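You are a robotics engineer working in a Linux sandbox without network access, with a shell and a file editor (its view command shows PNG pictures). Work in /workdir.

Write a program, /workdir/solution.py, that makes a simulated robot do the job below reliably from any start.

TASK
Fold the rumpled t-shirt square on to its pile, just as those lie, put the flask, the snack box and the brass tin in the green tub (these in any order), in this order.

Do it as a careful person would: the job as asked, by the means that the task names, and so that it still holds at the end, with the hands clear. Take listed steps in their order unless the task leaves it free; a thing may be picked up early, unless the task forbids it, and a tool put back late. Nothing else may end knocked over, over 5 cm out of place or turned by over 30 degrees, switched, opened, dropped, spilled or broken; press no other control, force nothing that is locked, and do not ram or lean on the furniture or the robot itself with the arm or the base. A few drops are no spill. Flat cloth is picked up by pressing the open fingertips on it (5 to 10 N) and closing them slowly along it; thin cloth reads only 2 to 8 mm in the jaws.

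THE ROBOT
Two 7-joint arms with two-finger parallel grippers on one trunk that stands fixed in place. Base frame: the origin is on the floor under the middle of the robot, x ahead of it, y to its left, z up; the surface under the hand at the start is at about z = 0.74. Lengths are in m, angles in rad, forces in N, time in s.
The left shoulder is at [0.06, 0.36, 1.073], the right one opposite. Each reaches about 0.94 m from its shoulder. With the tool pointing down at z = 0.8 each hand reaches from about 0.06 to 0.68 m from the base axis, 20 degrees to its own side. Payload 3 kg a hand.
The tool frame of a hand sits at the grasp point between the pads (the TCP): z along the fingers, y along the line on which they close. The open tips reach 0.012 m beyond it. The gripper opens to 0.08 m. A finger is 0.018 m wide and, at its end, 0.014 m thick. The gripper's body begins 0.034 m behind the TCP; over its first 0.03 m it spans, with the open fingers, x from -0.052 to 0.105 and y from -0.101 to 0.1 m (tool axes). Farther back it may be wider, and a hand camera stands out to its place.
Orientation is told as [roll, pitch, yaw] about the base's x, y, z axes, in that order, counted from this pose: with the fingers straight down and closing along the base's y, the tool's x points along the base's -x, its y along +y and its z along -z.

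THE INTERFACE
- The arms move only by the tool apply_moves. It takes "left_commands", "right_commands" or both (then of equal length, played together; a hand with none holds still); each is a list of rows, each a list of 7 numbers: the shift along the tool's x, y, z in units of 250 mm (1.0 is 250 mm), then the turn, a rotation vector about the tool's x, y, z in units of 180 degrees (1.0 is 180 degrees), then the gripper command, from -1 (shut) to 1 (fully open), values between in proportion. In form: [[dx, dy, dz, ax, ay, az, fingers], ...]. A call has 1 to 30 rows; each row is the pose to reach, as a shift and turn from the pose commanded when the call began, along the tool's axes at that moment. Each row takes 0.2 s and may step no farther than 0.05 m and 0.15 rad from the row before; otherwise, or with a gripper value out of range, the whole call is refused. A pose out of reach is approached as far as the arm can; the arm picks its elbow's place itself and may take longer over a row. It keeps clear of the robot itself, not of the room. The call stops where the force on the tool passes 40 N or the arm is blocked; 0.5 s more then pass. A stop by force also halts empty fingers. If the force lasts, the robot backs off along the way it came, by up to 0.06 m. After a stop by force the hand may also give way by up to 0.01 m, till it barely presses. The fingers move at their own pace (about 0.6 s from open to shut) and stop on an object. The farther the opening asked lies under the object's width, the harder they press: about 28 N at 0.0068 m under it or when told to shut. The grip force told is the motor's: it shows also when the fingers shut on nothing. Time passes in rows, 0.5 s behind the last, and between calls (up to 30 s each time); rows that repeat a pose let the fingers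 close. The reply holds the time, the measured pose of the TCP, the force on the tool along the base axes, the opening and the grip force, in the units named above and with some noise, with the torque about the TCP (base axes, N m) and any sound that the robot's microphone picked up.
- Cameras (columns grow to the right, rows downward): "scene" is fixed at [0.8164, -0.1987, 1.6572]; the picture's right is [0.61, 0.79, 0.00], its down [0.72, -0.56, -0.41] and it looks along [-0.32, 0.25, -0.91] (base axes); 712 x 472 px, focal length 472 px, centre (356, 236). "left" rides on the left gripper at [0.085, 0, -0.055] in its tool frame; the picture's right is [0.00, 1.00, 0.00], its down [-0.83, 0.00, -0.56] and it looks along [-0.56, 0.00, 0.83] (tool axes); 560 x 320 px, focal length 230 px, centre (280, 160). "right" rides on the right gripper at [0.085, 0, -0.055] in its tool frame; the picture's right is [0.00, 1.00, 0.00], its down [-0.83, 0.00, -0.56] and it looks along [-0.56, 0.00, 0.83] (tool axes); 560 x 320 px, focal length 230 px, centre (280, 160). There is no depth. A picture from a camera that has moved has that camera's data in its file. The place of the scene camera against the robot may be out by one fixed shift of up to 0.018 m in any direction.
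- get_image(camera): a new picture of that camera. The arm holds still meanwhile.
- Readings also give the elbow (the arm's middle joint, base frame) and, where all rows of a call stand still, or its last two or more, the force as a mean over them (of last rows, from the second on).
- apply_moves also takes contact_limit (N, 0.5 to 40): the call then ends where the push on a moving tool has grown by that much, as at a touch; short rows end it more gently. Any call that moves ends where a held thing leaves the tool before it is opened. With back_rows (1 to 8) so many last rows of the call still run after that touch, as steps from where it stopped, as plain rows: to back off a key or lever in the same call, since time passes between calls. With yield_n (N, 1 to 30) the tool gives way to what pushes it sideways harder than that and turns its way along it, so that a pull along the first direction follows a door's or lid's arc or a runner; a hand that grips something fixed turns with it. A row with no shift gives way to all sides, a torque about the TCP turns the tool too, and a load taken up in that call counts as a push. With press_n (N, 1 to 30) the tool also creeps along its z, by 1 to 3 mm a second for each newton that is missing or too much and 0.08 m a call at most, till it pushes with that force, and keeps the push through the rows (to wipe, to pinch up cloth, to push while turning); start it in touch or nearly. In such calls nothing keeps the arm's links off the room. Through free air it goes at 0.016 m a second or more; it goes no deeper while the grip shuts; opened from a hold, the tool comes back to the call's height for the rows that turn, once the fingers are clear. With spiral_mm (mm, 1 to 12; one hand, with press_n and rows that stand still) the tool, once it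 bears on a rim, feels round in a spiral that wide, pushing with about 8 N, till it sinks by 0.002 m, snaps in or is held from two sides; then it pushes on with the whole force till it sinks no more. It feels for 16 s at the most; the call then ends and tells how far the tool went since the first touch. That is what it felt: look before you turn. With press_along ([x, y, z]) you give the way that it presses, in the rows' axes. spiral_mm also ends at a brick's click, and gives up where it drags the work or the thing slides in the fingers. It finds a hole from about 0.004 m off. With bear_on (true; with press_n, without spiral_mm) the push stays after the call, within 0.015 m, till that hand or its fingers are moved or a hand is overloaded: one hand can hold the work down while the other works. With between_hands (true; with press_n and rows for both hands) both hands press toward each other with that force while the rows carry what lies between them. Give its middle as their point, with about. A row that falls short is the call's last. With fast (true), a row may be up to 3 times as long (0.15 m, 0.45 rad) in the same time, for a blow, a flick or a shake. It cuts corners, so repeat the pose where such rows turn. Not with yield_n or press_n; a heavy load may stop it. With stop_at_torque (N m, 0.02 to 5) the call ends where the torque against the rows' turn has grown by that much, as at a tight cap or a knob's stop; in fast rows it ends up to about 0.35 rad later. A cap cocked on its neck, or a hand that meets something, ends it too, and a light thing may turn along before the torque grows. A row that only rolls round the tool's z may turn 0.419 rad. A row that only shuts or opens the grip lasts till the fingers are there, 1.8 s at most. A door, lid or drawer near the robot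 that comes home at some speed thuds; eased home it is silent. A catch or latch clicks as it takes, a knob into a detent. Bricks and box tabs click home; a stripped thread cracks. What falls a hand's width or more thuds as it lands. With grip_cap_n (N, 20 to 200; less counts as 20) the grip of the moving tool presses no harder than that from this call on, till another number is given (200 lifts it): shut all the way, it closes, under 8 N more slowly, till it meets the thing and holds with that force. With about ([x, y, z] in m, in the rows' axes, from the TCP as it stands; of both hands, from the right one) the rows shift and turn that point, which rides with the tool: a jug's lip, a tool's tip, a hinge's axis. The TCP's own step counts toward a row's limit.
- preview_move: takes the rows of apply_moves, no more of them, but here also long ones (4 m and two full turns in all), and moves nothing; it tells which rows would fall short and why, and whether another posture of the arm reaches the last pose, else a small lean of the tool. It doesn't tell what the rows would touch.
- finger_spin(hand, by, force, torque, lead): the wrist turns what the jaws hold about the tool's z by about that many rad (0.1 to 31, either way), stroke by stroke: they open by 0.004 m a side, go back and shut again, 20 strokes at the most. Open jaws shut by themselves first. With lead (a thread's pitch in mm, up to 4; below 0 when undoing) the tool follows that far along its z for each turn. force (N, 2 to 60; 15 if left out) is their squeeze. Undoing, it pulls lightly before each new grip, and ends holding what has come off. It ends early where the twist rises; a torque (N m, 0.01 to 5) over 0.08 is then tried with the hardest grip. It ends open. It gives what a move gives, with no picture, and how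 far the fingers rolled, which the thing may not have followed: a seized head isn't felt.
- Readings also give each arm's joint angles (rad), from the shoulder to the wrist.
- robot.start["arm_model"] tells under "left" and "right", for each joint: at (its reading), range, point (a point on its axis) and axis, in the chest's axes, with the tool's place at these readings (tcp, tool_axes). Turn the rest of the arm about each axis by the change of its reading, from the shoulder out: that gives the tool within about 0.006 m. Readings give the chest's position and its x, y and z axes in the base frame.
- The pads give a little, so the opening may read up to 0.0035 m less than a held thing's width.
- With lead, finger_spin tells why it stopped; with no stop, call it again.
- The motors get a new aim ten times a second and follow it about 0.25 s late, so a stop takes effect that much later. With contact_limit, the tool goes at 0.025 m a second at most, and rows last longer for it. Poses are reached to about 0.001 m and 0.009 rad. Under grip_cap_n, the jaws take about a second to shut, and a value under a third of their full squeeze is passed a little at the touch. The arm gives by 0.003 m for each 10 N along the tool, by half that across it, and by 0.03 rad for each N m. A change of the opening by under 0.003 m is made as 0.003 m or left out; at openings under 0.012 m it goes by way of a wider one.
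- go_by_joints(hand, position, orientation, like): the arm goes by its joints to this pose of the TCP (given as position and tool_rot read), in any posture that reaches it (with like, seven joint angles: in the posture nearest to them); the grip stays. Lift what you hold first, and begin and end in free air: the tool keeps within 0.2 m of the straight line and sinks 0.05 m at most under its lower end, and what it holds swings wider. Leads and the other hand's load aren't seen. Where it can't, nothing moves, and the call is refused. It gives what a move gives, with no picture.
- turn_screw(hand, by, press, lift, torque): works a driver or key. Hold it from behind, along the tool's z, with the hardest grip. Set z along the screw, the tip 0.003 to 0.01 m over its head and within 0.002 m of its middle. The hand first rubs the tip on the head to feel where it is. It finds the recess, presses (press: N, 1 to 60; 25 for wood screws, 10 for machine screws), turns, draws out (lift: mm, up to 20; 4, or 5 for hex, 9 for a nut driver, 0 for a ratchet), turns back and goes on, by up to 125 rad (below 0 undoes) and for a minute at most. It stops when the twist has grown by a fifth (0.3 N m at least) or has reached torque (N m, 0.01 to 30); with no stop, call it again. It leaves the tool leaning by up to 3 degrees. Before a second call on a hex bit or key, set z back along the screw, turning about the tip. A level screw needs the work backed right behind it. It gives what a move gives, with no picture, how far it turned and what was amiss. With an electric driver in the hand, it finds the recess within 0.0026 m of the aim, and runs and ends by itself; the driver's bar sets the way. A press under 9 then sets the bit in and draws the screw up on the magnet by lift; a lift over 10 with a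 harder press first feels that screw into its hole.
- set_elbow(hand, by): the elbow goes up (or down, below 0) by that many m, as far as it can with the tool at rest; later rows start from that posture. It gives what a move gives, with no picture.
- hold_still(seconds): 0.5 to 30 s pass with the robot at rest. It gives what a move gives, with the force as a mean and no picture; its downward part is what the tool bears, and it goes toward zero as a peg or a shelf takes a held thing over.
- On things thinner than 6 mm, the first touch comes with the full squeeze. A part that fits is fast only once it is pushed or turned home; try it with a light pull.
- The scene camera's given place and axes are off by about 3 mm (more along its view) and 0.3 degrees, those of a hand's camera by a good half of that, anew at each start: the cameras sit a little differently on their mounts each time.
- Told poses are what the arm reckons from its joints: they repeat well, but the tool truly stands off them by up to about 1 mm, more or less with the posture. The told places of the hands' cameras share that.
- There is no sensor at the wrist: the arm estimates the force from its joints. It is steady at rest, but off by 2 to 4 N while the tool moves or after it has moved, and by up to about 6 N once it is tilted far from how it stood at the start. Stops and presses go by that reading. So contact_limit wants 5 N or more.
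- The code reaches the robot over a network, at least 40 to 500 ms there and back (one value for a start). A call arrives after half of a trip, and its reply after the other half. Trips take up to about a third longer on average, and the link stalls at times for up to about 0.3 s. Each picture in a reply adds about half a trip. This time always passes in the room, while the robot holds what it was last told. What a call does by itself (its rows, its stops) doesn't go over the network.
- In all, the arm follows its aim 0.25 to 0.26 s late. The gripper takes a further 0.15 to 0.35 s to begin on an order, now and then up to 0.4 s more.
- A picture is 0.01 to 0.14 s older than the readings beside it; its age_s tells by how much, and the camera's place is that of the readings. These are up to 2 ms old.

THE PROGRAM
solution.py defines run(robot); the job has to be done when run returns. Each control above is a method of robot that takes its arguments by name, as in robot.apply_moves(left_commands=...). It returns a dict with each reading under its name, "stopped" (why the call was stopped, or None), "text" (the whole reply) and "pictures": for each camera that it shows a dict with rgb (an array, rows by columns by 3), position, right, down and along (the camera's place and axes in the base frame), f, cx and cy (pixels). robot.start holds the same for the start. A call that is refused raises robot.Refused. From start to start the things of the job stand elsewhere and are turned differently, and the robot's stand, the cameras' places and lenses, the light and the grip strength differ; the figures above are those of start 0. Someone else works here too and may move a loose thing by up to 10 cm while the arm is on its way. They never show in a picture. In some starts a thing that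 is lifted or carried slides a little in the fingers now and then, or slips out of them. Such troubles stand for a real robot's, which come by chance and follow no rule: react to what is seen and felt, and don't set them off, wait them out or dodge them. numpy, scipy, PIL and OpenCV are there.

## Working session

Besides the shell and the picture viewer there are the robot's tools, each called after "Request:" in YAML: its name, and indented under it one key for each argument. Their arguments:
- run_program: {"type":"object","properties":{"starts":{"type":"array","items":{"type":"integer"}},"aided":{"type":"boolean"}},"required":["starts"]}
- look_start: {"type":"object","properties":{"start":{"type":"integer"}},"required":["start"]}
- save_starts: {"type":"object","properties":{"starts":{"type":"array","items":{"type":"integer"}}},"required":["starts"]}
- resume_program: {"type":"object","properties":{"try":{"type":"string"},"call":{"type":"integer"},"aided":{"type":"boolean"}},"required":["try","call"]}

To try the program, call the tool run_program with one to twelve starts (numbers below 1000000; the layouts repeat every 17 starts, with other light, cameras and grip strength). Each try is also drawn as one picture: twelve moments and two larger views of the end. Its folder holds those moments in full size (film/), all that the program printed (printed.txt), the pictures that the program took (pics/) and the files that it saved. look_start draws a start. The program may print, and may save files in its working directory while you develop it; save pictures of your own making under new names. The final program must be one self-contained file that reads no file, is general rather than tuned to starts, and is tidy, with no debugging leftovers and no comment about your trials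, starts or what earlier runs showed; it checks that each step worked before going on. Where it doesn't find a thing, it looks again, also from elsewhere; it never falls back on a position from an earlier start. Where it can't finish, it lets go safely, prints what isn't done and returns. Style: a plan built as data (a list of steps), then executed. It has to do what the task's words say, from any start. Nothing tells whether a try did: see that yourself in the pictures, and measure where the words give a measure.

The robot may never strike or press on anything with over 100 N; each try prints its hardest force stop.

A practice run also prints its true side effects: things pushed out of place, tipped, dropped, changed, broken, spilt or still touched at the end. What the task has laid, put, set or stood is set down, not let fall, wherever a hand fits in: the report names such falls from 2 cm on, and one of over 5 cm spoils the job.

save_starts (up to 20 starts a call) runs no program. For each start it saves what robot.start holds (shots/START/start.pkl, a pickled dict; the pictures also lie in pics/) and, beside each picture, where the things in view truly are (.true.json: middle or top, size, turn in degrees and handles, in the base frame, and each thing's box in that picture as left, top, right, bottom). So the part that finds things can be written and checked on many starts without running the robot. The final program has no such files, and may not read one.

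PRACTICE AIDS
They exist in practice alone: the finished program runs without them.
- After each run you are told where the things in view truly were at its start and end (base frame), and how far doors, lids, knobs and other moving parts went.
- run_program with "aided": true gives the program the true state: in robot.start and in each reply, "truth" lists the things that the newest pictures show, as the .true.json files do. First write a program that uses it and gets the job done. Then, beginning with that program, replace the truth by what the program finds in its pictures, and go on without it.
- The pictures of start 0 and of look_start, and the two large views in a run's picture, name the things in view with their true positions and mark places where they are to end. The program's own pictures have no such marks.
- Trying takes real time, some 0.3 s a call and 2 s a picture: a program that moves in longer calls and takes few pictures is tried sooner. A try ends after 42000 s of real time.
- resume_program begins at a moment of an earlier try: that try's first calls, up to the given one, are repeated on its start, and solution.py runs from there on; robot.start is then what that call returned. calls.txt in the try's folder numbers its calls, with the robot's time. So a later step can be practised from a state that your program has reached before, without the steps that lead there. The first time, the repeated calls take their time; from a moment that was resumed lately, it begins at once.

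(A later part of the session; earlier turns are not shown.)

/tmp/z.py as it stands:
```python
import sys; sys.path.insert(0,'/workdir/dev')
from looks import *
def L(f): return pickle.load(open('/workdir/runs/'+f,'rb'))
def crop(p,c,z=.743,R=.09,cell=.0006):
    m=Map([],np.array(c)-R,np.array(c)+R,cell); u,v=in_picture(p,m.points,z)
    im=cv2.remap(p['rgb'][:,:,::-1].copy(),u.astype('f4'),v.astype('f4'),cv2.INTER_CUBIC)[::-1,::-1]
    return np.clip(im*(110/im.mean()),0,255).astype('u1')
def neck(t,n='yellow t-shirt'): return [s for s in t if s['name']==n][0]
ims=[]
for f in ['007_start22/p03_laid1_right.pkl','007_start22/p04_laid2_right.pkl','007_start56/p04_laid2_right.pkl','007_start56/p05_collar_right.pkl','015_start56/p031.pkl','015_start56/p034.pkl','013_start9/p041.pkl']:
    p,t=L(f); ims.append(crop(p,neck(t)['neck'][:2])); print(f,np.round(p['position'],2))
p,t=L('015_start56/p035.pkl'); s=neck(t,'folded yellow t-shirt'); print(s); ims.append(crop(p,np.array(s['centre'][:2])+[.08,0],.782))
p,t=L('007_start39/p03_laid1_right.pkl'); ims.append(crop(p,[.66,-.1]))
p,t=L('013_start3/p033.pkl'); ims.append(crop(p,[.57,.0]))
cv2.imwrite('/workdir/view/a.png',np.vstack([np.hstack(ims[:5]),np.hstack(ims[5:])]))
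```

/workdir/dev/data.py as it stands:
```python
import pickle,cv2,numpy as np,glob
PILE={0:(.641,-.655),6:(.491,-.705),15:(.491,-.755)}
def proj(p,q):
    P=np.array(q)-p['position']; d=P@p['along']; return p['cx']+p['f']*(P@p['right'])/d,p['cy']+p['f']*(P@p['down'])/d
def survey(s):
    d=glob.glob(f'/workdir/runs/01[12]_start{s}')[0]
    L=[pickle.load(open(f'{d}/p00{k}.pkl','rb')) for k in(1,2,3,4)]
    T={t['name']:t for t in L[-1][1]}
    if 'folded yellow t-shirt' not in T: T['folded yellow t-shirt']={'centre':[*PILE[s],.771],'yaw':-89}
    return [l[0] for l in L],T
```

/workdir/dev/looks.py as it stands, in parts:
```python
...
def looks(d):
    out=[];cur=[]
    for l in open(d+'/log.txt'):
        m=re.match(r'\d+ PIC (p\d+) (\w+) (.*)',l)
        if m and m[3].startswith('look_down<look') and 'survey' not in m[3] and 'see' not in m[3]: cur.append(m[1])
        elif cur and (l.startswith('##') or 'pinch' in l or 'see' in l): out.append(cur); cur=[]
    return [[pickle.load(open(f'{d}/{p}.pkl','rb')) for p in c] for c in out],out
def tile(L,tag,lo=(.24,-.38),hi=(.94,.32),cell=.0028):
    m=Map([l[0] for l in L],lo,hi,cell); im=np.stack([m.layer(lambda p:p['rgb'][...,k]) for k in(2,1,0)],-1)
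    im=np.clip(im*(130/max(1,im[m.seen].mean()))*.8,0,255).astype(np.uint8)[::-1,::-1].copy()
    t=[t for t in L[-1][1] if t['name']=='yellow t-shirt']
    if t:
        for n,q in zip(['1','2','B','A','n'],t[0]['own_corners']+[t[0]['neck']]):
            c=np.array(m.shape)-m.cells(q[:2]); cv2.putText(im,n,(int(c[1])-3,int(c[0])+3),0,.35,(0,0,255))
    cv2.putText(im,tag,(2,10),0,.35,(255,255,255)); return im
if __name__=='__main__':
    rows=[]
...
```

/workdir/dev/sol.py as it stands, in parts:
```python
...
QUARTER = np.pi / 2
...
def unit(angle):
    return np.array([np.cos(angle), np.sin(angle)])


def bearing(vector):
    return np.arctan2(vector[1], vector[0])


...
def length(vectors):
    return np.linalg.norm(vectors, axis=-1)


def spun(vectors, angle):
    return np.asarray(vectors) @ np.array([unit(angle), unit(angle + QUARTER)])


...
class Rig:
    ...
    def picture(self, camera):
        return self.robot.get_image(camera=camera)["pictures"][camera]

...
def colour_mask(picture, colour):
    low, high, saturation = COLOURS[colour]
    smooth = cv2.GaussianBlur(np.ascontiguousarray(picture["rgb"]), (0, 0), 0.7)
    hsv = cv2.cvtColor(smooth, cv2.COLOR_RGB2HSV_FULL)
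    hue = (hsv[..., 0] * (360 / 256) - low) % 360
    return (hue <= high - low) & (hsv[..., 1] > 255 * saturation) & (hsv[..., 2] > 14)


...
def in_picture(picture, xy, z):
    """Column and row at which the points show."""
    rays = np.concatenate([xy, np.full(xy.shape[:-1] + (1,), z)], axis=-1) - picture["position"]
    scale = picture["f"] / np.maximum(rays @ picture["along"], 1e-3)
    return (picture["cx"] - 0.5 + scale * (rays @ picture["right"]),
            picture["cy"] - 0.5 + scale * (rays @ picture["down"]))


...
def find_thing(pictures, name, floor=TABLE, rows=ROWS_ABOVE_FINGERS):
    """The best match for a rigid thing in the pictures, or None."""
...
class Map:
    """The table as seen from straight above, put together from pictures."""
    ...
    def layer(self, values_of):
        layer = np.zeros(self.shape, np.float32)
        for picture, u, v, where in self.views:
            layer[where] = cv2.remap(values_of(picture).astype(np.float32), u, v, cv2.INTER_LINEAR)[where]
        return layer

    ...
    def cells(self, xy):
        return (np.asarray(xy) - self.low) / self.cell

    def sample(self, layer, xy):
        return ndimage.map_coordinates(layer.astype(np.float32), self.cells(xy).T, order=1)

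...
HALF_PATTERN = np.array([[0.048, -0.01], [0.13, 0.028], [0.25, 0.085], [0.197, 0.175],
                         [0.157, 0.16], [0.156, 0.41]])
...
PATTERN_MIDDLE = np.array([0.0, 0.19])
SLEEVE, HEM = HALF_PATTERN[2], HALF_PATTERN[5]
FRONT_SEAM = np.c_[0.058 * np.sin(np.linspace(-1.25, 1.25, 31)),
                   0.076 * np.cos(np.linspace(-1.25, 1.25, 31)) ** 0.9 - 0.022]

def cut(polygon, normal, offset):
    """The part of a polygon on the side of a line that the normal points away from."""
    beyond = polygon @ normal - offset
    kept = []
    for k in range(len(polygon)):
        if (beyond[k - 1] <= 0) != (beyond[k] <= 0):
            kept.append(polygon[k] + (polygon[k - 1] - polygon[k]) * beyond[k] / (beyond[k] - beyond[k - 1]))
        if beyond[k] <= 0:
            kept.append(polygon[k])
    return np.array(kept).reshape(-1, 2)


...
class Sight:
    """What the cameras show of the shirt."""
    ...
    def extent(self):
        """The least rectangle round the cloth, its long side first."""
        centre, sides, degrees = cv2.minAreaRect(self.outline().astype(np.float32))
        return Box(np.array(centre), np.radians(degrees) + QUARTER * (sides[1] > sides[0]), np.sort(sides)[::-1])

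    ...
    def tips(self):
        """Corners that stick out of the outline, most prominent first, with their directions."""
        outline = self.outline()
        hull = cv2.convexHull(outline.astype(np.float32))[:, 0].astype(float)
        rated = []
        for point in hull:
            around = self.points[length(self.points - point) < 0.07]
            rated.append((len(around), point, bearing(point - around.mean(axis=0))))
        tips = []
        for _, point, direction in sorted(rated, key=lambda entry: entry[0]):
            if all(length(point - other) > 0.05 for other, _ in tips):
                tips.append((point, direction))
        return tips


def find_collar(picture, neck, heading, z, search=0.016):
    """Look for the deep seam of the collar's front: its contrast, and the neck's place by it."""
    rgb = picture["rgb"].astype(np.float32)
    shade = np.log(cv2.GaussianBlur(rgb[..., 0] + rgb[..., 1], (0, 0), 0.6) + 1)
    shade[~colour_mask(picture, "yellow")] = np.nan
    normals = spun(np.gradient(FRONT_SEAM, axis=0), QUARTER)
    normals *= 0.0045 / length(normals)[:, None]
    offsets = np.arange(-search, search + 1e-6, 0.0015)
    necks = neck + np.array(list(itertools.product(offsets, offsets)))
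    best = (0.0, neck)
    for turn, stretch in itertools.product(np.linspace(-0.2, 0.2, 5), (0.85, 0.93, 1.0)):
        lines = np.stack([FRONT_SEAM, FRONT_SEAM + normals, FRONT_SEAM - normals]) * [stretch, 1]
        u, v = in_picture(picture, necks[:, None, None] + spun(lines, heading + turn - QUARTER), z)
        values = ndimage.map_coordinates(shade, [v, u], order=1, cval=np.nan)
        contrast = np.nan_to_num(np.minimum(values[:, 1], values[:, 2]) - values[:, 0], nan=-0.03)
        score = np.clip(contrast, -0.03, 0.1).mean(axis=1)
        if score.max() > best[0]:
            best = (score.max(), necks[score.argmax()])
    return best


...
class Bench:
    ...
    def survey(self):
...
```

View /workdir/view/a.png

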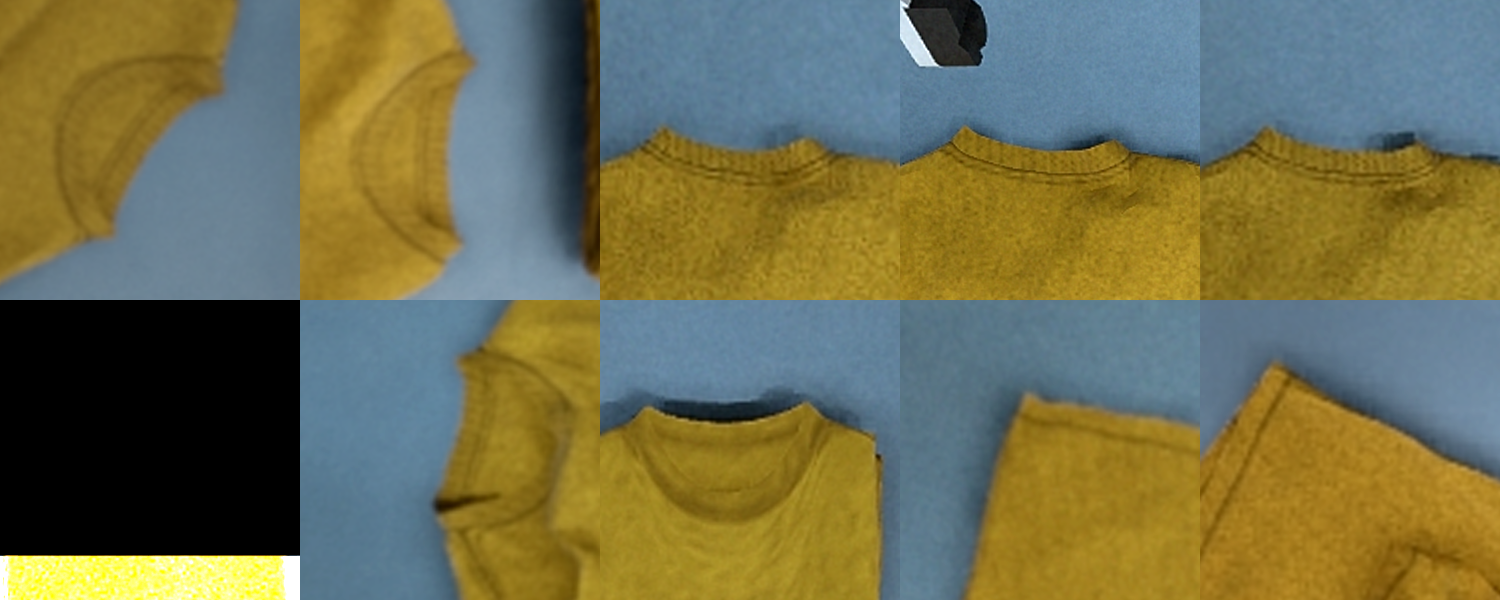

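```bash
cd /workdir && python3 - <<'E'
s=open('src/3_shirt.py').read()
a=s.index('def find_collar')
s=s[:a]+'''    def hem(self):
        """The corners at the ends of the straight edge that has a long seam beside it, or None."""
        outline = ndimage.gaussian_filter1d(self.outline(), 3, axis=0, mode="wrap")
        inward = spun(np.roll(outline, -4, axis=0) - np.roll(outline, 4, axis=0), QUARTER)
        inward /= np.maximum(length(inward), 1e-9)[:, None]
        inward *= np.sign(self.fine.sample(self.cloth, outline + 0.008 * inward).mean() - 0.5)
        shade = self.fine.layer(brightness)
        profiles = np.array([self.fine.sample(shade, outline + depth * inward) for depth in np.arange(2, 21) / 1000])
        profiles = ndimage.uniform_filter1d(profiles, 15, axis=1, mode="wrap")
        seam = (np.minimum(profiles[:-8], profiles[8:]) - profiles[4:-4]).max(axis=0) > SEAM_CONTRAST
        best, corners = 0.45, None
        ends = [np.argmin(length(outline - tip)) for tip, _ in self.tips()]
        for first, last in itertools.permutations(ends, 2):
            stretch = np.arange(first, last + len(outline) * (last < first)) % len(outline)
            chord = outline[last] - outline[first]
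            bulge = np.abs((outline[stretch] - outline[first]) @ unit(bearing(chord) + QUARTER)).max(initial=0)
            score = seam[stretch].mean() - 5 * abs(length(chord) - 0.305) - 5 * bulge
            self.debug = max(getattr(self, "debug", (-9,)), (score, seam[stretch].mean(), length(chord), bulge))
            if score > best:
                best, corners = score, (outline[first], outline[last])
        self.seam = outline[seam]
        return corners


def brightness(picture):
    rgb = picture["rgb"].astype(np.float32)
    return np.log(cv2.GaussianBlur(rgb[..., 0] + rgb[..., 1], (0, 0), 0.6) + 1)


def find_collar(picture, neck, heading, z, search=0.02):
    """Look for the deep seam of the collar's front: its contrast, and the neck's place by it."""
    shade = np.where(colour_mask(picture, "yellow"), brightness(picture), np.nan)
    normals = spun(np.gradient(FRONT_SEAM, axis=0), QUARTER)
    normals *= 0.004 / length(normals)[:, None]
    offsets = np.arange(-search, search + 1e-6, 0.0015)
    necks = neck + np.array(list(itertools.product(offsets, offsets)))
    best = (0.0, neck)
    for turn, stretch in itertools.product(np.linspace(-0.3, 0.3, 5), (0.8, 0.87, 0.94, 1.0)):
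        lines = np.stack([FRONT_SEAM, FRONT_SEAM + normals, FRONT_SEAM - normals]) * [stretch, 1]
        u, v = in_picture(picture, necks[:, None, None] + spun(lines, heading + turn - QUARTER), z)
        values = ndimage.map_coordinates(shade, [v, u], order=1, cval=np.nan)
        contrast = np.nan_to_num(np.minimum(values[:, 1], values[:, 2]) - values[:, 0], nan=-0.03)
        score = np.clip(contrast, -0.03, 0.08).mean(axis=1)
        if score.max() > best[0]:
            best = (score.max(), necks[score.argmax()])
    return best
'''
s=s.replace('''def cut(polygon''','''def cut(polygon''').replace("SLEEVE, HEM = HALF_PATTERN[2], HALF_PATTERN[5]\n","SEAM_CONTRAST = 0.025\n")
s=s.replace("                tips.append((point, direction))\n        return tips\n\n\n    def hem","                tips.append((point, direction))\n        return tips\n\n    def hem")
open('src/3_shirt.py','w').write(s)
E
cat src/[0-9]*.py > dev/sol.py; cat > dev/hems.py <<'E'
import sys; sys.path.insert(0,'/workdir/dev')
from looks import *
import glob
def sets(args):
    for a in args:
        if a.endswith('.pkl'):
            for f in sorted(glob.glob('/workdir/runs/'+a)): yield f[18:-4],[pickle.load(open(f,'rb'))]
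        else:
            d,_,sel=a.partition(':'); LL=looks('/workdir/runs/'+d)[0]
            for i in ([int(c) for c in sel] or range(len(LL))):
                if i<len(LL): yield f'{d[4:]}#{i}',LL[i]
if __name__=='__main__':
  ims=[]; cell=.003; R=.3
  for tag,L in sets(sys.argv[2:]):
    c=np.array([t for t in L[-1][1] if t['name']=='yellow t-shirt'][0]['centre'][:2])
    S=Sight([l[0] for l in L],c-[.33,.3],c+[.33,.3],[]); c=S.extent().centre; h=S.hem(); im=tile(L,tag,c-R,c+R,cell); m=Map([],c-R,c+R,cell)
    P=lambda q:tuple((np.array(m.shape)-m.cells(q))[::-1].astype(int).tolist())
    for q in S.seam: cv2.circle(im,P(q),0,(255,0,255))
    if h: cv2.line(im,P(h[0]),P(h[1]),(0,255,0))
    cv2.putText(im,'%.2f s%.2f L%.3f b%.3f'%S.debug,(2,im.shape[0]-4),0,.38,(255,255,255)); ims.append(im[:200,:200])
  cols=int(sys.argv[1])
  while len(ims)%cols: ims.append(ims[0]*0)
  cv2.imwrite('/workdir/view/a.png',np.vstack([np.hstack(ims[i:i+cols]) for i in range(0,len(ims),cols)]))
E
cd dev; python3 hems.py 7 '007_start*/*laid*.pkl' 013_start3:234 013_start5:2 013_start9:245 013_start12:25 013_start22:45 015_start56:0 014_start56:0
cat > /tmp/z2.py <<'E'
exec(open('/tmp/z.py').read().split('ims=[]')[0])
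for f in ['007_start22/p03_laid1_right.pkl','007_start22/p04_laid2_right.pkl','013_start9/p041.pkl','013_start9/p042.pkl','007_start56/p04_laid2_right.pkl','007_start56/p05_collar_right.pkl','015_start56/p031.pkl','015_start56/p033.pkl','007_start5/p03_laid1_right.pkl']:
    p,t=L(f); s=neck(t); n=np.array(s['neck'][:2]); r=max((find_collar(p,n,h,.743)+(h,) for h in np.arange(9)*np.pi/4.5),key=lambda r:r[0]); print(f,'%.3f'%r[0],(r[1]-n).round(3),'%.1f'%r[2])
from data import survey
for s in (0,3,5,9,12):
    P,T=survey(s); b=find_thing(P,'pile'); print(s,[['%.3f'%find_collar(p,b.centre+.1*unit(b.heading+k),b.heading+k+np.pi,.782)[0] for k in(0,np.pi)] for p in P if in_picture(p,b.centre,.78)[1]<190 and 50<in_picture(p,b.centre,.78)[0]<500])
E
python3 /tmp/z2.py
```

```text
007_start22/p03_laid1_right.pkl 0.038 [-0.     0.001] 0.7
007_start22/p04_laid2_right.pkl 0.032 [-0.007 -0.001] 1.4
013_start9/p041.pkl 0.034 [ 0.006 -0.02 ] 4.9
013_start9/p042.pkl 0.034 [ 0.006 -0.018] 4.9
007_start56/p04_laid2_right.pkl 0.007 [-0.015 -0.014] 2.8
007_start56/p05_collar_right.pkl 0.015 [-0.009  0.015] 3.5
015_start56/p031.pkl 0.004 [ 0.019 -0.006] 3.5
015_start56/p033.pkl 0.007 [-0.017 -0.012] 2.8
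007_start5/p03_laid1_right.pkl 0.004 [0.007 0.019] 1.4
0 [['0.000', '0.000'], ['0.046', '0.000']]Traceback (most recent call last):
  File "/tmp/z2.py", line 6, in <module>
    P,T=survey(s); b=find_thing(P,'pile'); print(s,[['%.3f'%find_collar(p,b.centre+.1*unit(b.heading+k),b.heading+k+np.pi,.782)[0] for k in(0,np.pi)] for p in P if in_picture(p,b.centre,.78)[1]<190 and 50<in_picture(p,b.centre,.78)[0]<500])
                                                                                                                                                                                 ^^^^^^^^
AttributeError: 'NoneType' object has no attribute 'centre'
```

View /workdir/view/a.png

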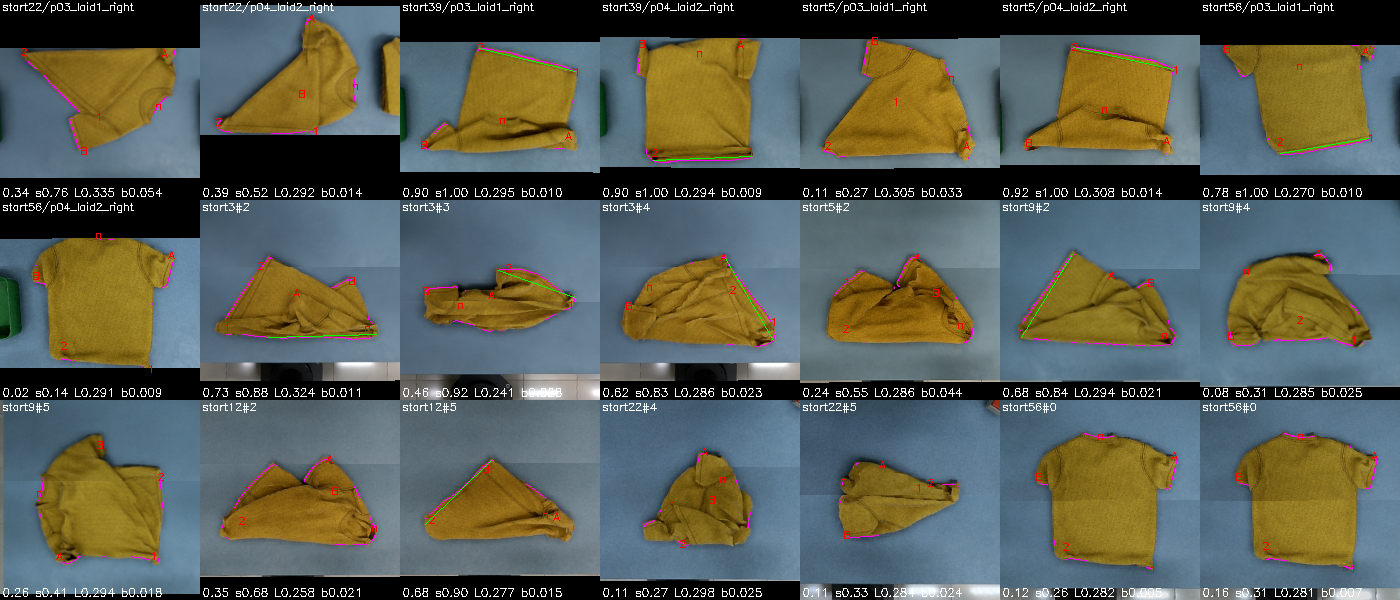

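```bash
cd /workdir && grep -n '!!\|REFUS' runs/013_start{1,3,5,9,12,22}/log.txt runs/014_start56/log.txt runs/015_start56/log.txt | sed 's/runs.//; s/.log.txt:[0-9]*//' | cut -c1-250 | head -40; grep -B3 -A3 '!!' runs/013_start1/log.txt | cut -c1-150 | head -16
```

```text
013_start1:37 t=68.2/149 carry<bring 1 |l 0.480 0.385 0.848 F-2 1 -2.6 w49.4 !! ["stopped in row 1 (left hand): the force on the tool changed by as much as was asked; the commanded pose now lies on the row's line, as far along as th"]
013_start1:90 t=185.7/425 _shot_play<carry 3 |r 0.660 0.073 0.775 F0 0 0.3 w40.0 !! ["stopped in row 3 (right hand): the force on the tool changed by as much as was asked; the commanded pose now lies on the row's line, as far along as t"]
013_start1:99 t=208.0/469 _shot_play<carry 3 |r 0.662 0.073 0.775 F-1 1 0.3 w40.0 !! ["stopped in row 3 (right hand): the force on the tool changed by as much as was asked; the commanded pose now lies on the row's line, as far along as t"]
013_start1:108 t=228.1/505 _shot_play<carry 3 |r 0.661 0.074 0.776 F-1 1 0.5 w40.0 !! ["stopped in row 3 (right hand): the force on the tool changed by as much as was asked; the commanded pose now lies on the row's line, as far along as t"]
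013_start1:117 t=248.3/542 _shot_play<carry 3 |r 0.664 0.073 0.775 F-0 2 0.5 w40.0 !! ["stopped in row 3 (right hand): the force on the tool changed by as much as was asked; the commanded pose now lies on the row's line, as far along as t"]
013_start1:126 t=268.3/582 _shot_play<carry 3 |r 0.665 0.074 0.775 F0 1 -0.4 w40.0 !! ["stopped in row 3 (right hand): the force on the tool changed by as much as was asked; the commanded pose now lies on the row's line, as far along as t"]
013_start1:135 t=288.3/629 _shot_play<carry 3 |r 0.667 0.074 0.775 F-0 -0 0.9 w40.0 !! ["stopped in row 3 (right hand): the force on the tool changed by as much as was asked; the commanded pose now lies on the row's line, as far along as t"]
013_start1:144 t=310.5/683 _shot_play<carry 3 |r 0.670 0.075 0.775 F-0 1 2.8 w40.0 !! ["stopped in row 3 (right hand): the force on the tool changed by as much as was asked; the commanded pose now lies on the row's line, as far along as t"]
013_start1:157 t=335.9/749 _shot_play<carry 3 |r 0.675 0.077 0.775 F1 1 -1.7 w40.0 !! ["stopped in row 3 (right hand): the force on the tool changed by as much as was asked; the commanded pose now lies on the row's line, as far along as t"]
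013_start1:166 t=356.0/801 _shot_play<carry 3 |r 0.678 0.077 0.775 F-0 2 0.2 w40.0 !! ["stopped in row 3 (right hand): the force on the tool changed by as much as was asked; the commanded pose now lies on the row's line, as far along as t"]
013_start1:175 t=375.7/855 _shot_play<carry 3 |r 0.679 0.078 0.775 F0 0 0.1 w40.0 !! ["stopped in row 3 (right hand): the force on the tool changed by as much as was asked; the commanded pose now lies on the row's line, as far along as t"]
013_start1:184 t=397.1/907 _shot_play<carry 3 |r 0.681 0.079 0.775 F-1 2 -0.8 w40.0 !! ["stopped in row 3 (right hand): the force on the tool changed by as much as was asked; the commanded pose now lies on the row's line, as far along as t"]
013_start1:193 t=417.0/960 _shot_play<carry 3 |r 0.684 0.078 0.775 F-1 2 -0.7 w40.0 !! ["stopped in row 3 (right hand): the force on the tool changed by as much as was asked; the commanded pose now lies on the row's line, as far along as t"]
013_start1:202 t=438.1/1010 _shot_play<carry 3 |r 0.689 0.079 0.775 F-2 1 0.1 w40.0 !! ["stopped in row 3 (right hand): the force on the tool changed by as much as was asked; the commanded pose now lies on the row's line, as far along as t"]
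013_start1:211 t=458.3/1058 _shot_play<carry 3 |r 0.689 0.078 0.775 F-1 1 -0.9 w40.0 !! ["stopped in row 3 (right hand): the force on the tool changed by as much as was asked; the commanded pose now lies on the row's line, as far along as t"]
013_start1:227 t=489.5/1140 carry<bring 1 |l 0.597 0.173 0.772 F0 1 0.7 w4.0 !! ["stopped in row 1 (left hand): the force on the tool changed by as much as was asked; the commanded pose now lies on the row's line, as far along as th"]
013_start1:275 t=588.7/1393 carry<bring 1 |l 0.727 0.193 0.773 F-1 1 -2.4 w53.5 !! ["stopped in row 1 (left hand): the force on the tool changed by as much as was asked; the commanded pose now lies on the row's line, as far along as th"]
013_start1:300 t=642.4/1530 carry<bring 1 |l 0.652 0.222 0.853 F-1 1 -3.6 w49.2 !! ["stopped in row 1 (left hand): the force on the tool changed by as much as was asked; the commanded pose now lies on the row's line, as far along as th"]
013_start3:36 t=68.0/146 _shot_play<carry 8 |l 0.410 0.381 0.873 F-2 -1 -0.1 w39.2 !! ['stopped in row 8 (left hand): the held thing left the tool; the commanded pose is now the measured one']
013_start3:37 t=69.1/149 carry<bring 1 |l 0.410 0.381 0.873 F-2 -0 0.6 w39.2 !! ["stopped in row 1 (left hand): the force on the tool changed by as much as was asked; the commanded pose now lies on the row's line, as far along as th"]
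013_start3:56 t=103.8/233 carry<bring 1 |l 0.410 0.380 0.848 F-1 -0 -3.0 w48.5 !! ["stopped in row 1 (left hand): the force on the tool changed by as much as was asked; the commanded pose now lies on the row's line, as far along as th"]
013_start3:75 t=142.8/324 carry<bring 1 |l 0.605 0.380 0.765 F-2 -0 2.7 w52.9 !! ["stopped in row 1 (left hand): the force on the tool changed by as much as was asked; the commanded pose now lies on the row's line, as far along as th"]
013_start3:94 t=190.6/430 carry<bring 1 |l 0.770 0.380 0.768 F-2 -2 1.9 w52.9 !! ["stopped in row 1 (left hand): the force on the tool changed by as much as was asked; the commanded pose now lies on the row's line, as far along as th"]
013_start3:153 t=337.5/1556 tighten<handle 20 |l 0.659 0.195 1.122 F-1 -4 -1.1 w4.4 |r 0.659 -0.274 1.122 F-0 4 -0.4 w4.1 !! ["stopped in row 13 (left hand): the force on the tool changed by as much as was asked; the commanded pose now lies on the ro
013_start3:192 t=433.6/2499 tighten<handle 20 |l 0.659 0.197 1.121 F-2 -3 -0.3 w3.7 |r 0.659 -0.277 1.123 F-0 4 -2.1 w3.0 !! ["stopped in row 13 (right hand): the force on the tool changed by as much as was asked; the commanded pose now lies on the r
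013_start3:231 t=539.0/3603 tighten<handle 20 |l 0.660 0.211 1.122 F-1 -5 -1.6 w2.6 |r 0.661 -0.290 1.123 F1 6 -0.2 w3.7 !! ["stopped in row 14 (left hand): the force on the tool changed by as much as was asked; the commanded pose now lies on the row
013_start3:247 t=590.5/3851 carry<bring 1 |r 0.563 -0.052 0.771 F1 1 0.4 w4.1 !! ["stopped in row 1 (right hand): the force on the tool changed by as much as was asked; the commanded pose now lies on the row's line, as far along as t"]
013_start3:270 t=635.8/3986 carry<bring 1 |l 0.581 0.079 0.774 F-1 -2 0.2 w52.9 !! ["stopped in row 1 (left hand): the force on the tool changed by as much as was asked; the commanded pose now lies on the row's line, as far along as th"]
013_start3:293 t=686.0/4131 carry<bring 1 |l 0.520 0.014 0.778 F0 0 3.1 w53.3 !! ["stopped in row 1 (left hand): the force on the tool changed by as much as was asked; the commanded pose now lies on the row's line, as far along as th"]
013_start3:316 t=735.5/4242 carry<bring 1 |l 0.600 -0.003 0.856 F-1 0 -2.9 w48.8 !! ["stopped in row 1 (left hand): the force on the tool changed by as much as was asked; the commanded pose now lies on the row's line, as far along as th"]
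013_start5:40 t=73.7/172 carry<bring 1 |l 0.720 0.430 0.851 F1 -2 -0.9 w48.4 !! ["stopped in row 1 (left hand): the force on the tool changed by as much as was asked; the commanded pose now lies on the row's line, as far along as th"]
013_start5:60 t=119.2/286 carry<bring 1 |r 0.720 -0.709 0.766 F0 0 0.2 w53.0 !! ["stopped in row 1 (right hand): the force on the tool changed by as much as was asked; the commanded pose now lies on the row's line, as far along as t"]
013_start5:139 t=319.3/1566 tighten<handle 20 |l 0.660 0.165 1.122 F-0 -2 0.0 w3.1 |r 0.660 -0.244 1.122 F0 3 0.3 w4.2 !! ["stopped in row 8 (left hand): the force on the tool changed by as much as was asked; the commanded pose now lies on the row's 
013_start5:156 t=365.2/2113 _shot_play<handle 17 |r 0.519 0.221 1.257 F0 -1 0.3 w2.4 !! ['right hand out of reach, approached as far as the arm can: row 17 (row 17: the arm would meet the other arm; short by 0.005 m and 0.017 rad)']
013_start5:158 t=367.1/2149 _shot_play<handle 17 |r 0.518 0.221 1.252 F1 1 -0.2 w2.4 !! ['right hand out of reach, approached as far as the arm can: row 1 (row 1: the arm would meet the other arm; short by 0.037 m and 0.105 rad)']
013_start5:160 t=368.3/2173 let_go<handle 9 |r 0.518 0.221 1.252 F1 1 -0.1 w2.4 !! ['right hand out of reach, approached as far as the arm can: row 1 (row 1: the arm would meet the other arm; short by 0.042 m and 0.0 rad)']
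013_start5:162 t=370.8/2222 let_go<handle 2 |r 0.518 0.220 1.320 F1 -1 -0.3 w49.9 !! ['right hand out of reach, approached as far as the arm can: row 2 (row 2: the arm is stretched; short by 0.011 m and 0.0 rad)']
013_start5:184 t=434.9/2542 carry<bring 1 |r 0.406 0.227 0.795 F-0 -0 4.5 w4.6 !! ["stopped in row 1 (right hand): the force on the tool changed by as much as was asked; the commanded pose now lies on the row's line, as far along as t"]
013_start5:210 t=498.1/2976 carry<bring 1 |r 0.505 0.257 0.793 F-1 0 3.1 w53.0 !! ["stopped in row 1 (right hand): the force on the tool changed by as much as was asked; the commanded pose now lies on the row's line, as far along as t"]
013_start5:235 t=558.0/3230 carry<bring 1 |r 0.315 -0.005 0.768 F1 -0 1.3 w53.2 !! ["stopped in row 1 (right hand): the force on the tool changed by as much as was asked; the commanded pose now lies on the row's line, as far along as t"]
34 t=61.0/130 _shot_play<carry 3 |l 0.469 0.153 0.848 F-0 1 0.0 w80.0
35 t=62.7/134 carry<bring 1 |l 0.469 0.153 0.848 F-0 1 -0.5 w49.4
36 t=66.1/143 _shot_play<carry 14 |l 0.480 0.385 0.873 F-1 0 -4.2 w49.4
37 t=68.2/149 carry<bring 1 |l 0.480 0.385 0.848 F-2 1 -2.6 w49.4 !! ["stopped in row 1 (left hand): the force on the tool changed by as much as was a
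38 t=69.2/151 carry<bring 1 |l 0.481 0.385 0.848 F-2 1 0.1 w64.3
39 t=70.5/154 carry<bring 3 |l 0.480 0.385 0.970 F-2 1 -0.4 w64.3
  choice 0.0 {'left': [0.0, -0.43, 0.0]}
--
87 t=175.2/404 take_posture<begin 30 |r 0.500 -0.340 1.030 F-1 -0 -1.5 w80.0
88 t=176.8/408 take_posture<begin 5 |r 0.500 -0.340 1.030 F-1 -0 0.3 w80.0
89 t=180.1/414 begin<_logged_begin 13 |r 0.605 0.080 0.872 F-0 1 -0.8 w40.0
90 t=185.7/425 _shot_play<carry 3 |r 0.660 0.073 0.775 F0 0 0.3 w40.0 !! ["stopped in row 3 (right hand): the force on the tool changed by as much as 
91 t=187.9/431 carry<bring 4 |r 0.605 0.079 0.869 F-0 1 -1.7 w40.0
  choice 0.0 {'left': [-3.14, 0.43, 0.0]}
92 t=191.3/438 go_home<begin 13 |r 0.496 -0.339 1.029 F0 1 -0.6 w40.0
--
```

```bash
cd /workdir && ls runs/007_start56/ | head -20 | tr '\n' ' '; cut -c1-170 runs/007_start56/log.txt | sed -n 16,42p; python3 - <<'E'
import re
for r in ['013_start3','013_start9','013_start12']:
    L=[l for l in open(f'/workdir/runs/{r}/log.txt') if re.match(r'\d+ t=',l)]
    for a,b in zip(L,L[1:]):
        if 'pinch' in b and re.search(r' w[0-9]\.',b): print(r,'%.1f'%(float(b.split()[1][2:].split('/')[0])-float(a.split()[1][2:].split('/')[0])),re.findall(r' (-?[\d.]+) w',a),re.findall(r' (-?[\d.]+ w[\d.]+)',b))
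E
```

```text
VARIANT_1 calls.txt film film.png log.txt p01_hang_left.pkl p01_hang_left.png p02_hang_left.pkl p02_hang_left.png p03_laid1_right.pkl p03_laid1_right.png p04_laid2_right.pkl p04_laid2_right.png p05_collar_right.pkl p05_collar_right.png pics printed.txt solution.py      [[0.515, -0.251, 0.741], [0.479, -0.194, 0.741], [0.456, -0.159, 0.745], [0.565, -0.317, 0.741]] [0.493, -0.13, 0.741] 0.813 0.24
[grip] t=22.4 real=56  | l [0.68  0.3   0.761] F=[-0.1, 0.5, -0.9] w=0.0799 g=0.1 | r [ 0.465 -0.273  1.047] F=[-0.4, -0.1, 0.8] w=0.0799 g=0.1
     [[0.515, -0.251, 0.741], [0.479, -0.194, 0.741], [0.456, -0.159, 0.745], [0.565, -0.317, 0.741]] [0.493, -0.13, 0.741] 0.813 0.24
[thing] t=24.3 real=59  | l [0.68 0.3  1.  ] F=[0.6, -0.7, -0.6] w=0.0799 g=0.1 | r [ 0.466 -0.273  1.047] F=[-0.5, -0.1, 0.1] w=0.0799 g=0.0
     [[0.515, -0.251, 0.741], [0.479, -0.194, 0.741], [0.456, -0.159, 0.745], [0.565, -0.317, 0.741]] [0.493, -0.13, 0.741] 0.813 0.24
[thing] t=27.6 real=66  | l [ 0.733 -0.046  0.765] F=[0.0, 0.1, -1.0] w=0.0799 g=0.0 | r [ 0.465 -0.273  1.047] F=[-0.4, 0.4, 0.5] w=0.0799 g=0.0
     [[0.515, -0.251, 0.741], [0.479, -0.194, 0.741], [0.456, -0.159, 0.745], [0.565, -0.317, 0.741]] [0.493, -0.13, 0.741] 0.813 0.24
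[grip] t=29.5 real=71  | l [ 0.733 -0.046  0.765] F=[-0.2, 0.3, -0.2] w=0.052 g=38.4 | r [ 0.465 -0.273  1.047] F=[-0.4, 0.3, 0.7] w=0.0799 g=0.0
     [[0.515, -0.251, 0.741], [0.479, -0.194, 0.741], [0.456, -0.159, 0.745], [0.565, -0.317, 0.741]] [0.493, -0.13, 0.741] 0.813 0.24
[thing] t=34.1 real=83  | l [0.78  0.38  0.766] F=[-0.2, -0.9, -0.6] w=0.052 g=37.8 | r [ 0.465 -0.273  1.047] F=[-0.9, 0.1, 1.0] w=0.0799 g=0.1
     [[0.515, -0.251, 0.741], [0.479, -0.194, 0.741], [0.456, -0.159, 0.745], [0.565, -0.317, 0.741]] [0.493, -0.13, 0.741] 0.813 0.24
[grip] t=35.3 real=87  | l [0.78  0.38  0.767] F=[0.3, -1.1, -0.6] w=0.0799 g=0.1 | r [ 0.465 -0.273  1.047] F=[-0.8, -0.1, 0.6] w=0.0799 g=0.0
     [[0.515, -0.251, 0.741], [0.479, -0.194, 0.741], [0.456, -0.159, 0.745], [0.565, -0.317, 0.741]] [0.493, -0.13, 0.741] 0.813 0.24
[thing] t=37.1 real=91  | l [0.78 0.38 1.  ] F=[1.0, 0.4, -2.2] w=0.0799 g=0.0 | r [ 0.465 -0.273  1.047] F=[-0.6, 0.3, 0.8] w=0.0799 g=0.1
     [[0.515, -0.251, 0.741], [0.479, -0.194, 0.741], [0.456, -0.159, 0.745], [0.565, -0.317, 0.741]] [0.493, -0.13, 0.741] 0.813 0.24
[wait] t=41.0 real=100  | l [0.52  0.201 1.   ] F=[2.2, -0.1, -2.0] w=0.0799 g=0.0 | r [ 0.465 -0.273  1.047] F=[-0.6, -0.2, 0.4] w=0.0799 g=0.1
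     [[0.515, -0.251, 0.741], [0.479, -0.194, 0.741], [0.456, -0.159, 0.745], [0.565, -0.317, 0.741]] [0.493, -0.13, 0.741] 0.813 0.24
[over] t=43.4 real=121  | l [0.52  0.201 1.   ] F=[2.5, -0.6, -2.0] w=0.0799 g=0.0 | r [ 0.56  -0.311  0.759] F=[-2.7, -0.3, 12.7] w=0.0401 g=0.1
     [[0.515, -0.248, 0.741], [0.479, -0.194, 0.741], [0.456, -0.159, 0.747], [0.57, -0.319, 0.741]] [0.495, -0.132, 0.743] 0.804 0.25
[grip] t=45.8 real=187  | l [0.52  0.201 1.   ] F=[2.3, -0.6, -1.8] w=0.0799 g=0.0 | r [ 0.56  -0.311  0.758] F=[-1.0, 0.6, 7.2] w=0.0051 g=37.6
     [[0.515, -0.248, 0.741], [0.479, -0.195, 0.741], [0.457, -0.16, 0.747], [0.562, -0.311, 0.74]] [0.501, -0.135, 0.746] 0.803 0.24
[lift] t=49.4 real=272  | l [0.52  0.201 1.   ] F=[2.9, -0.3, -2.9] w=0.0799 g=0.0 | r [ 0.521 -0.169  1.35 ] F=[-0.2, 0.1, -1.0] w=0.0048 g=37.9
     [[0.483, -0.198, 1.087], [0.496, -0.083, 0.935], [0.533, -0.106, 0.934], [0.521, -0.161, 1.332]] [0.585, -0.158, 1.145] 1.353 0.13
[settle] t=50.7 real=301  | l [0.52  0.201 1.   ] F=[2.9, -0.4, -2.8] w=0.0799 g=0.1 | r [ 0.52 -0.17  1.35] F=[-0.5, 0.1, -0.2] w=0.0048 g=38.0
     [[0.491, -0.204, 1.087], [0.5, -0.091, 0.933], [0.536, -0.115, 0.932], [0.521, -0.162, 1.331]] [0.587, -0.165, 1.145] 1.352 0.12
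pic left hang
[air] t=52.8 real=331  | l [ 0.536 -0.014  0.944] F=[1.9, -0.2, -2.4] w=0.0401 g=0.2 | r [ 0.52 -0.17  1.35] F=[-0.8, 1.1, -0.4] w=0.0048 g=37.8
013_start3 2.4 ['3.4'] ['2.5 w1.9']
013_start3 5.7 ['5.2', '6.0'] ['3.2 w4.1', '4.5 w4.1']
013_start3 1.3 ['5.8'] ['4.3 w3.3']
013_start3 5.7 ['7.6', '5.0'] ['4.9 w3.7', '3.5 w3.0']
013_start3 5.7 ['4.7'] ['3.4 w3.3']
013_start3 5.8 ['4.7', '5.7'] ['3.9 w2.6', '5.5 w3.7']
013_start9 5.6 ['5.8'] ['6.2 w3.9']
013_start9 5.6 ['5.7', '8.7'] ['5.0 w4.2', '4.6 w3.4']
013_start9 5.6 ['6.4'] ['6.2 w3.1']
013_start9 5.5 ['4.9', '7.2'] ['4.0 w0.8', '4.7 w3.4']
013_start9 5.5 ['9.3'] ['11.9 w2.3']
013_start9 2.6 ['7.3', '5.3'] ['7.9 w4.2', '5.5 w3.1']
013_start9 5.6 ['4.5'] ['6.2 w3.9']
013_start12 2.4 ['3.2'] ['1.6 w1.8']
013_start12 5.9 ['3.1', '3.5'] ['1.0 w3.8', '4.3 w3.9']
013_start12 5.9 ['3.8', '5.5'] ['4.1 w3.6', '3.7 w3.6']
013_start12 1.4 ['10.2'] ['5.0 w3.9']
013_start12 3.0 ['3.9', '6.9'] ['2.5 w4.2', '6.7 w4.0']
013_start12 2.4 ['6.1'] ['5.0 w3.5']
```

```bash
cd /workdir && python3 - <<'E'
import re,glob
for r in sorted(glob.glob('/workdir/runs/00[6-9]_*'))+['/workdir/runs/010_start56']:
    try: L=[l for l in open(r+'/log.txt') if l.startswith('[') and ' t=' in l]
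    except: continue
    o=[]
    for a,b in zip(L,L[1:]):
        if b.startswith('[grip') and re.search(r'w=0.00',b):
            t=lambda l:float(re.search(r' t=([\d.]+)',l)[1]); o.append('%.1f'%(t(b)-t(a))+str([(w0[:5],f,g) for (f,w0),(w,g) in zip(re.findall(r'(-?[\d.]+)\] w=([\d.]+)',a),re.findall(r'w=([\d.]+) g=([\d.]+)',b)) if float(w)<.01 and float(w0)>.01]).replace("'",''))
    print(r[14:],*o)
E
grep -h 'pinch' runs/014_start56/log.txt | cut -c1-140; grep -n 'grip_cap' runs/014_start56/solution.py | cut -c1-170
```

```text
006_start22
006_start39
006_start5
007_start22 2.6[(0.039, 10.5, 36.8)] 6.0[(0.039, 2.9, 10.2)] 1.9[(0.040, 2.3, 37.2), (0.039, 4.0, 36.8)]
007_start39 5.7[(0.040, 13.7, 14.5)] 1.2[(0.040, -2.3, 27.1)] 1.4[(0.039, 0.5, 27.2), (0.039, 0.2, 27.6)]
007_start5 5.7[(0.04, 12.2, 17.9)] 5.7[(0.04, 0.4, 8.7)] 2.5[(0.04, 0.4, 43.8), (0.04, 7.6, 26.8)]
007_start56 2.4[(0.040, 12.7, 37.6)] 1.2[(0.040, -1.9, 38.3)] 5.7[(0.040, 1.5, 10.7), (0.040, 2.2, 13.8)]
008_start56 2.6[(0.023, 2.1, 29.9), (0.024, 0.8, 38.2)] 1.9[(0.024, -0.1, 38.3), (0.023, 4.1, 37.7)]
009_start56 5.6[(0.027, 6.8, 38.2), (0.028, 4.3, 4.8)] 5.8[(0.027, 2.5, 37.5), (0.028, 6.9, 11.3)] 2.0[(0.05, 5.0, 38.3)]
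010_start56 5.6[(0.028, 2.9, 11.2)] 2.2[(0.027, 0.8, 25.3)] 5.6[(0.027, 2.8, 19.4)] 2.8[(0.027, 3.4, 37.8), (0.027, 12.6, 38.4)] 1.2[(0.040, 11.7, 37.7), (0.039, 9.7, 38.5)]
108 t=295.8/424 _shot_play<pinch 5 |l 0.356 -0.021 0.757 F-1 1 11.2 w30.3 g0 |r 0.687 -0.039 0.755 F-1 0 3.1 w30.3 g0
109 t=296.6/437 pinch<handle 1 |l 0.355 -0.022 0.757 F0 1 10.0 w30.3 g0 |r 0.687 -0.038 0.755 F-2 -0 6.0 w30.3 g0
110 t=302.3/530 pinch<handle 1 |l 0.356 -0.023 0.758 F-1 0 10.3 w3.7 g38 |r 0.687 -0.038 0.755 F-0 -0 5.8 w3.7 g8
181 t=439.5/1043 _shot_play<pinch 5 |l 0.711 0.073 0.762 F2 0 -0.1 w30.3 g0 |r 0.548 0.076 0.762 F-1 0 0.4 w30.6 g0 !! ['stops so far: 1, th
182 t=440.3/1052 pinch<handle 1 |l 0.711 0.073 0.759 F1 0 -0.2 w30.3 g0 |r 0.547 0.076 0.759 F-1 0 1.2 w30.6 g0 !! ['stops so far: 1, the ha
183 t=441.1/1060 pinch<handle 1 |l 0.711 0.073 0.758 F0 0 2.7 w30.3 g0 |r 0.548 0.076 0.757 F-0 0 2.2 w30.6 g0 !! ['stops so far: 1, the har
184 t=441.9/1069 pinch<handle 1 |l 0.711 0.073 0.757 F0 1 4.2 w30.3 g0 |r 0.548 0.076 0.756 F-1 -0 4.8 w30.3 g0 !! ['stops so far: 1, the ha
185 t=442.8/1078 pinch<handle 1 |l 0.711 0.073 0.757 F-0 -0 5.0 w30.3 g0 |r 0.548 0.076 0.756 F-1 -1 6.6 w30.3 g0 !! ['stops so far: 1, the 
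186 t=448.4/1141 pinch<handle 1 |l 0.712 0.073 0.757 F-1 1 5.6 w2.7 g4 |r 0.548 0.076 0.756 F-1 2 5.0 w4.8 g12 !! ['stops so far: 1, the har
959:            rig.move({hand: [rig.changed(hand, opening=0.0)]}, grip_cap_n=20 if name == "snack box" else 200)
962:            rig.move({hand: [rig.changed(hand, opening=grasp.opening), legs[0][0]]}, grip_cap_n=200)
975:        rig.move({hand: [np.r_[opened[:3] + legs[4][0][:3] - legs[3][0][:3], opened[3:]]]}, grip_cap_n=200)
1428:        CLOSE=dict(grip_cap_n=35)
```

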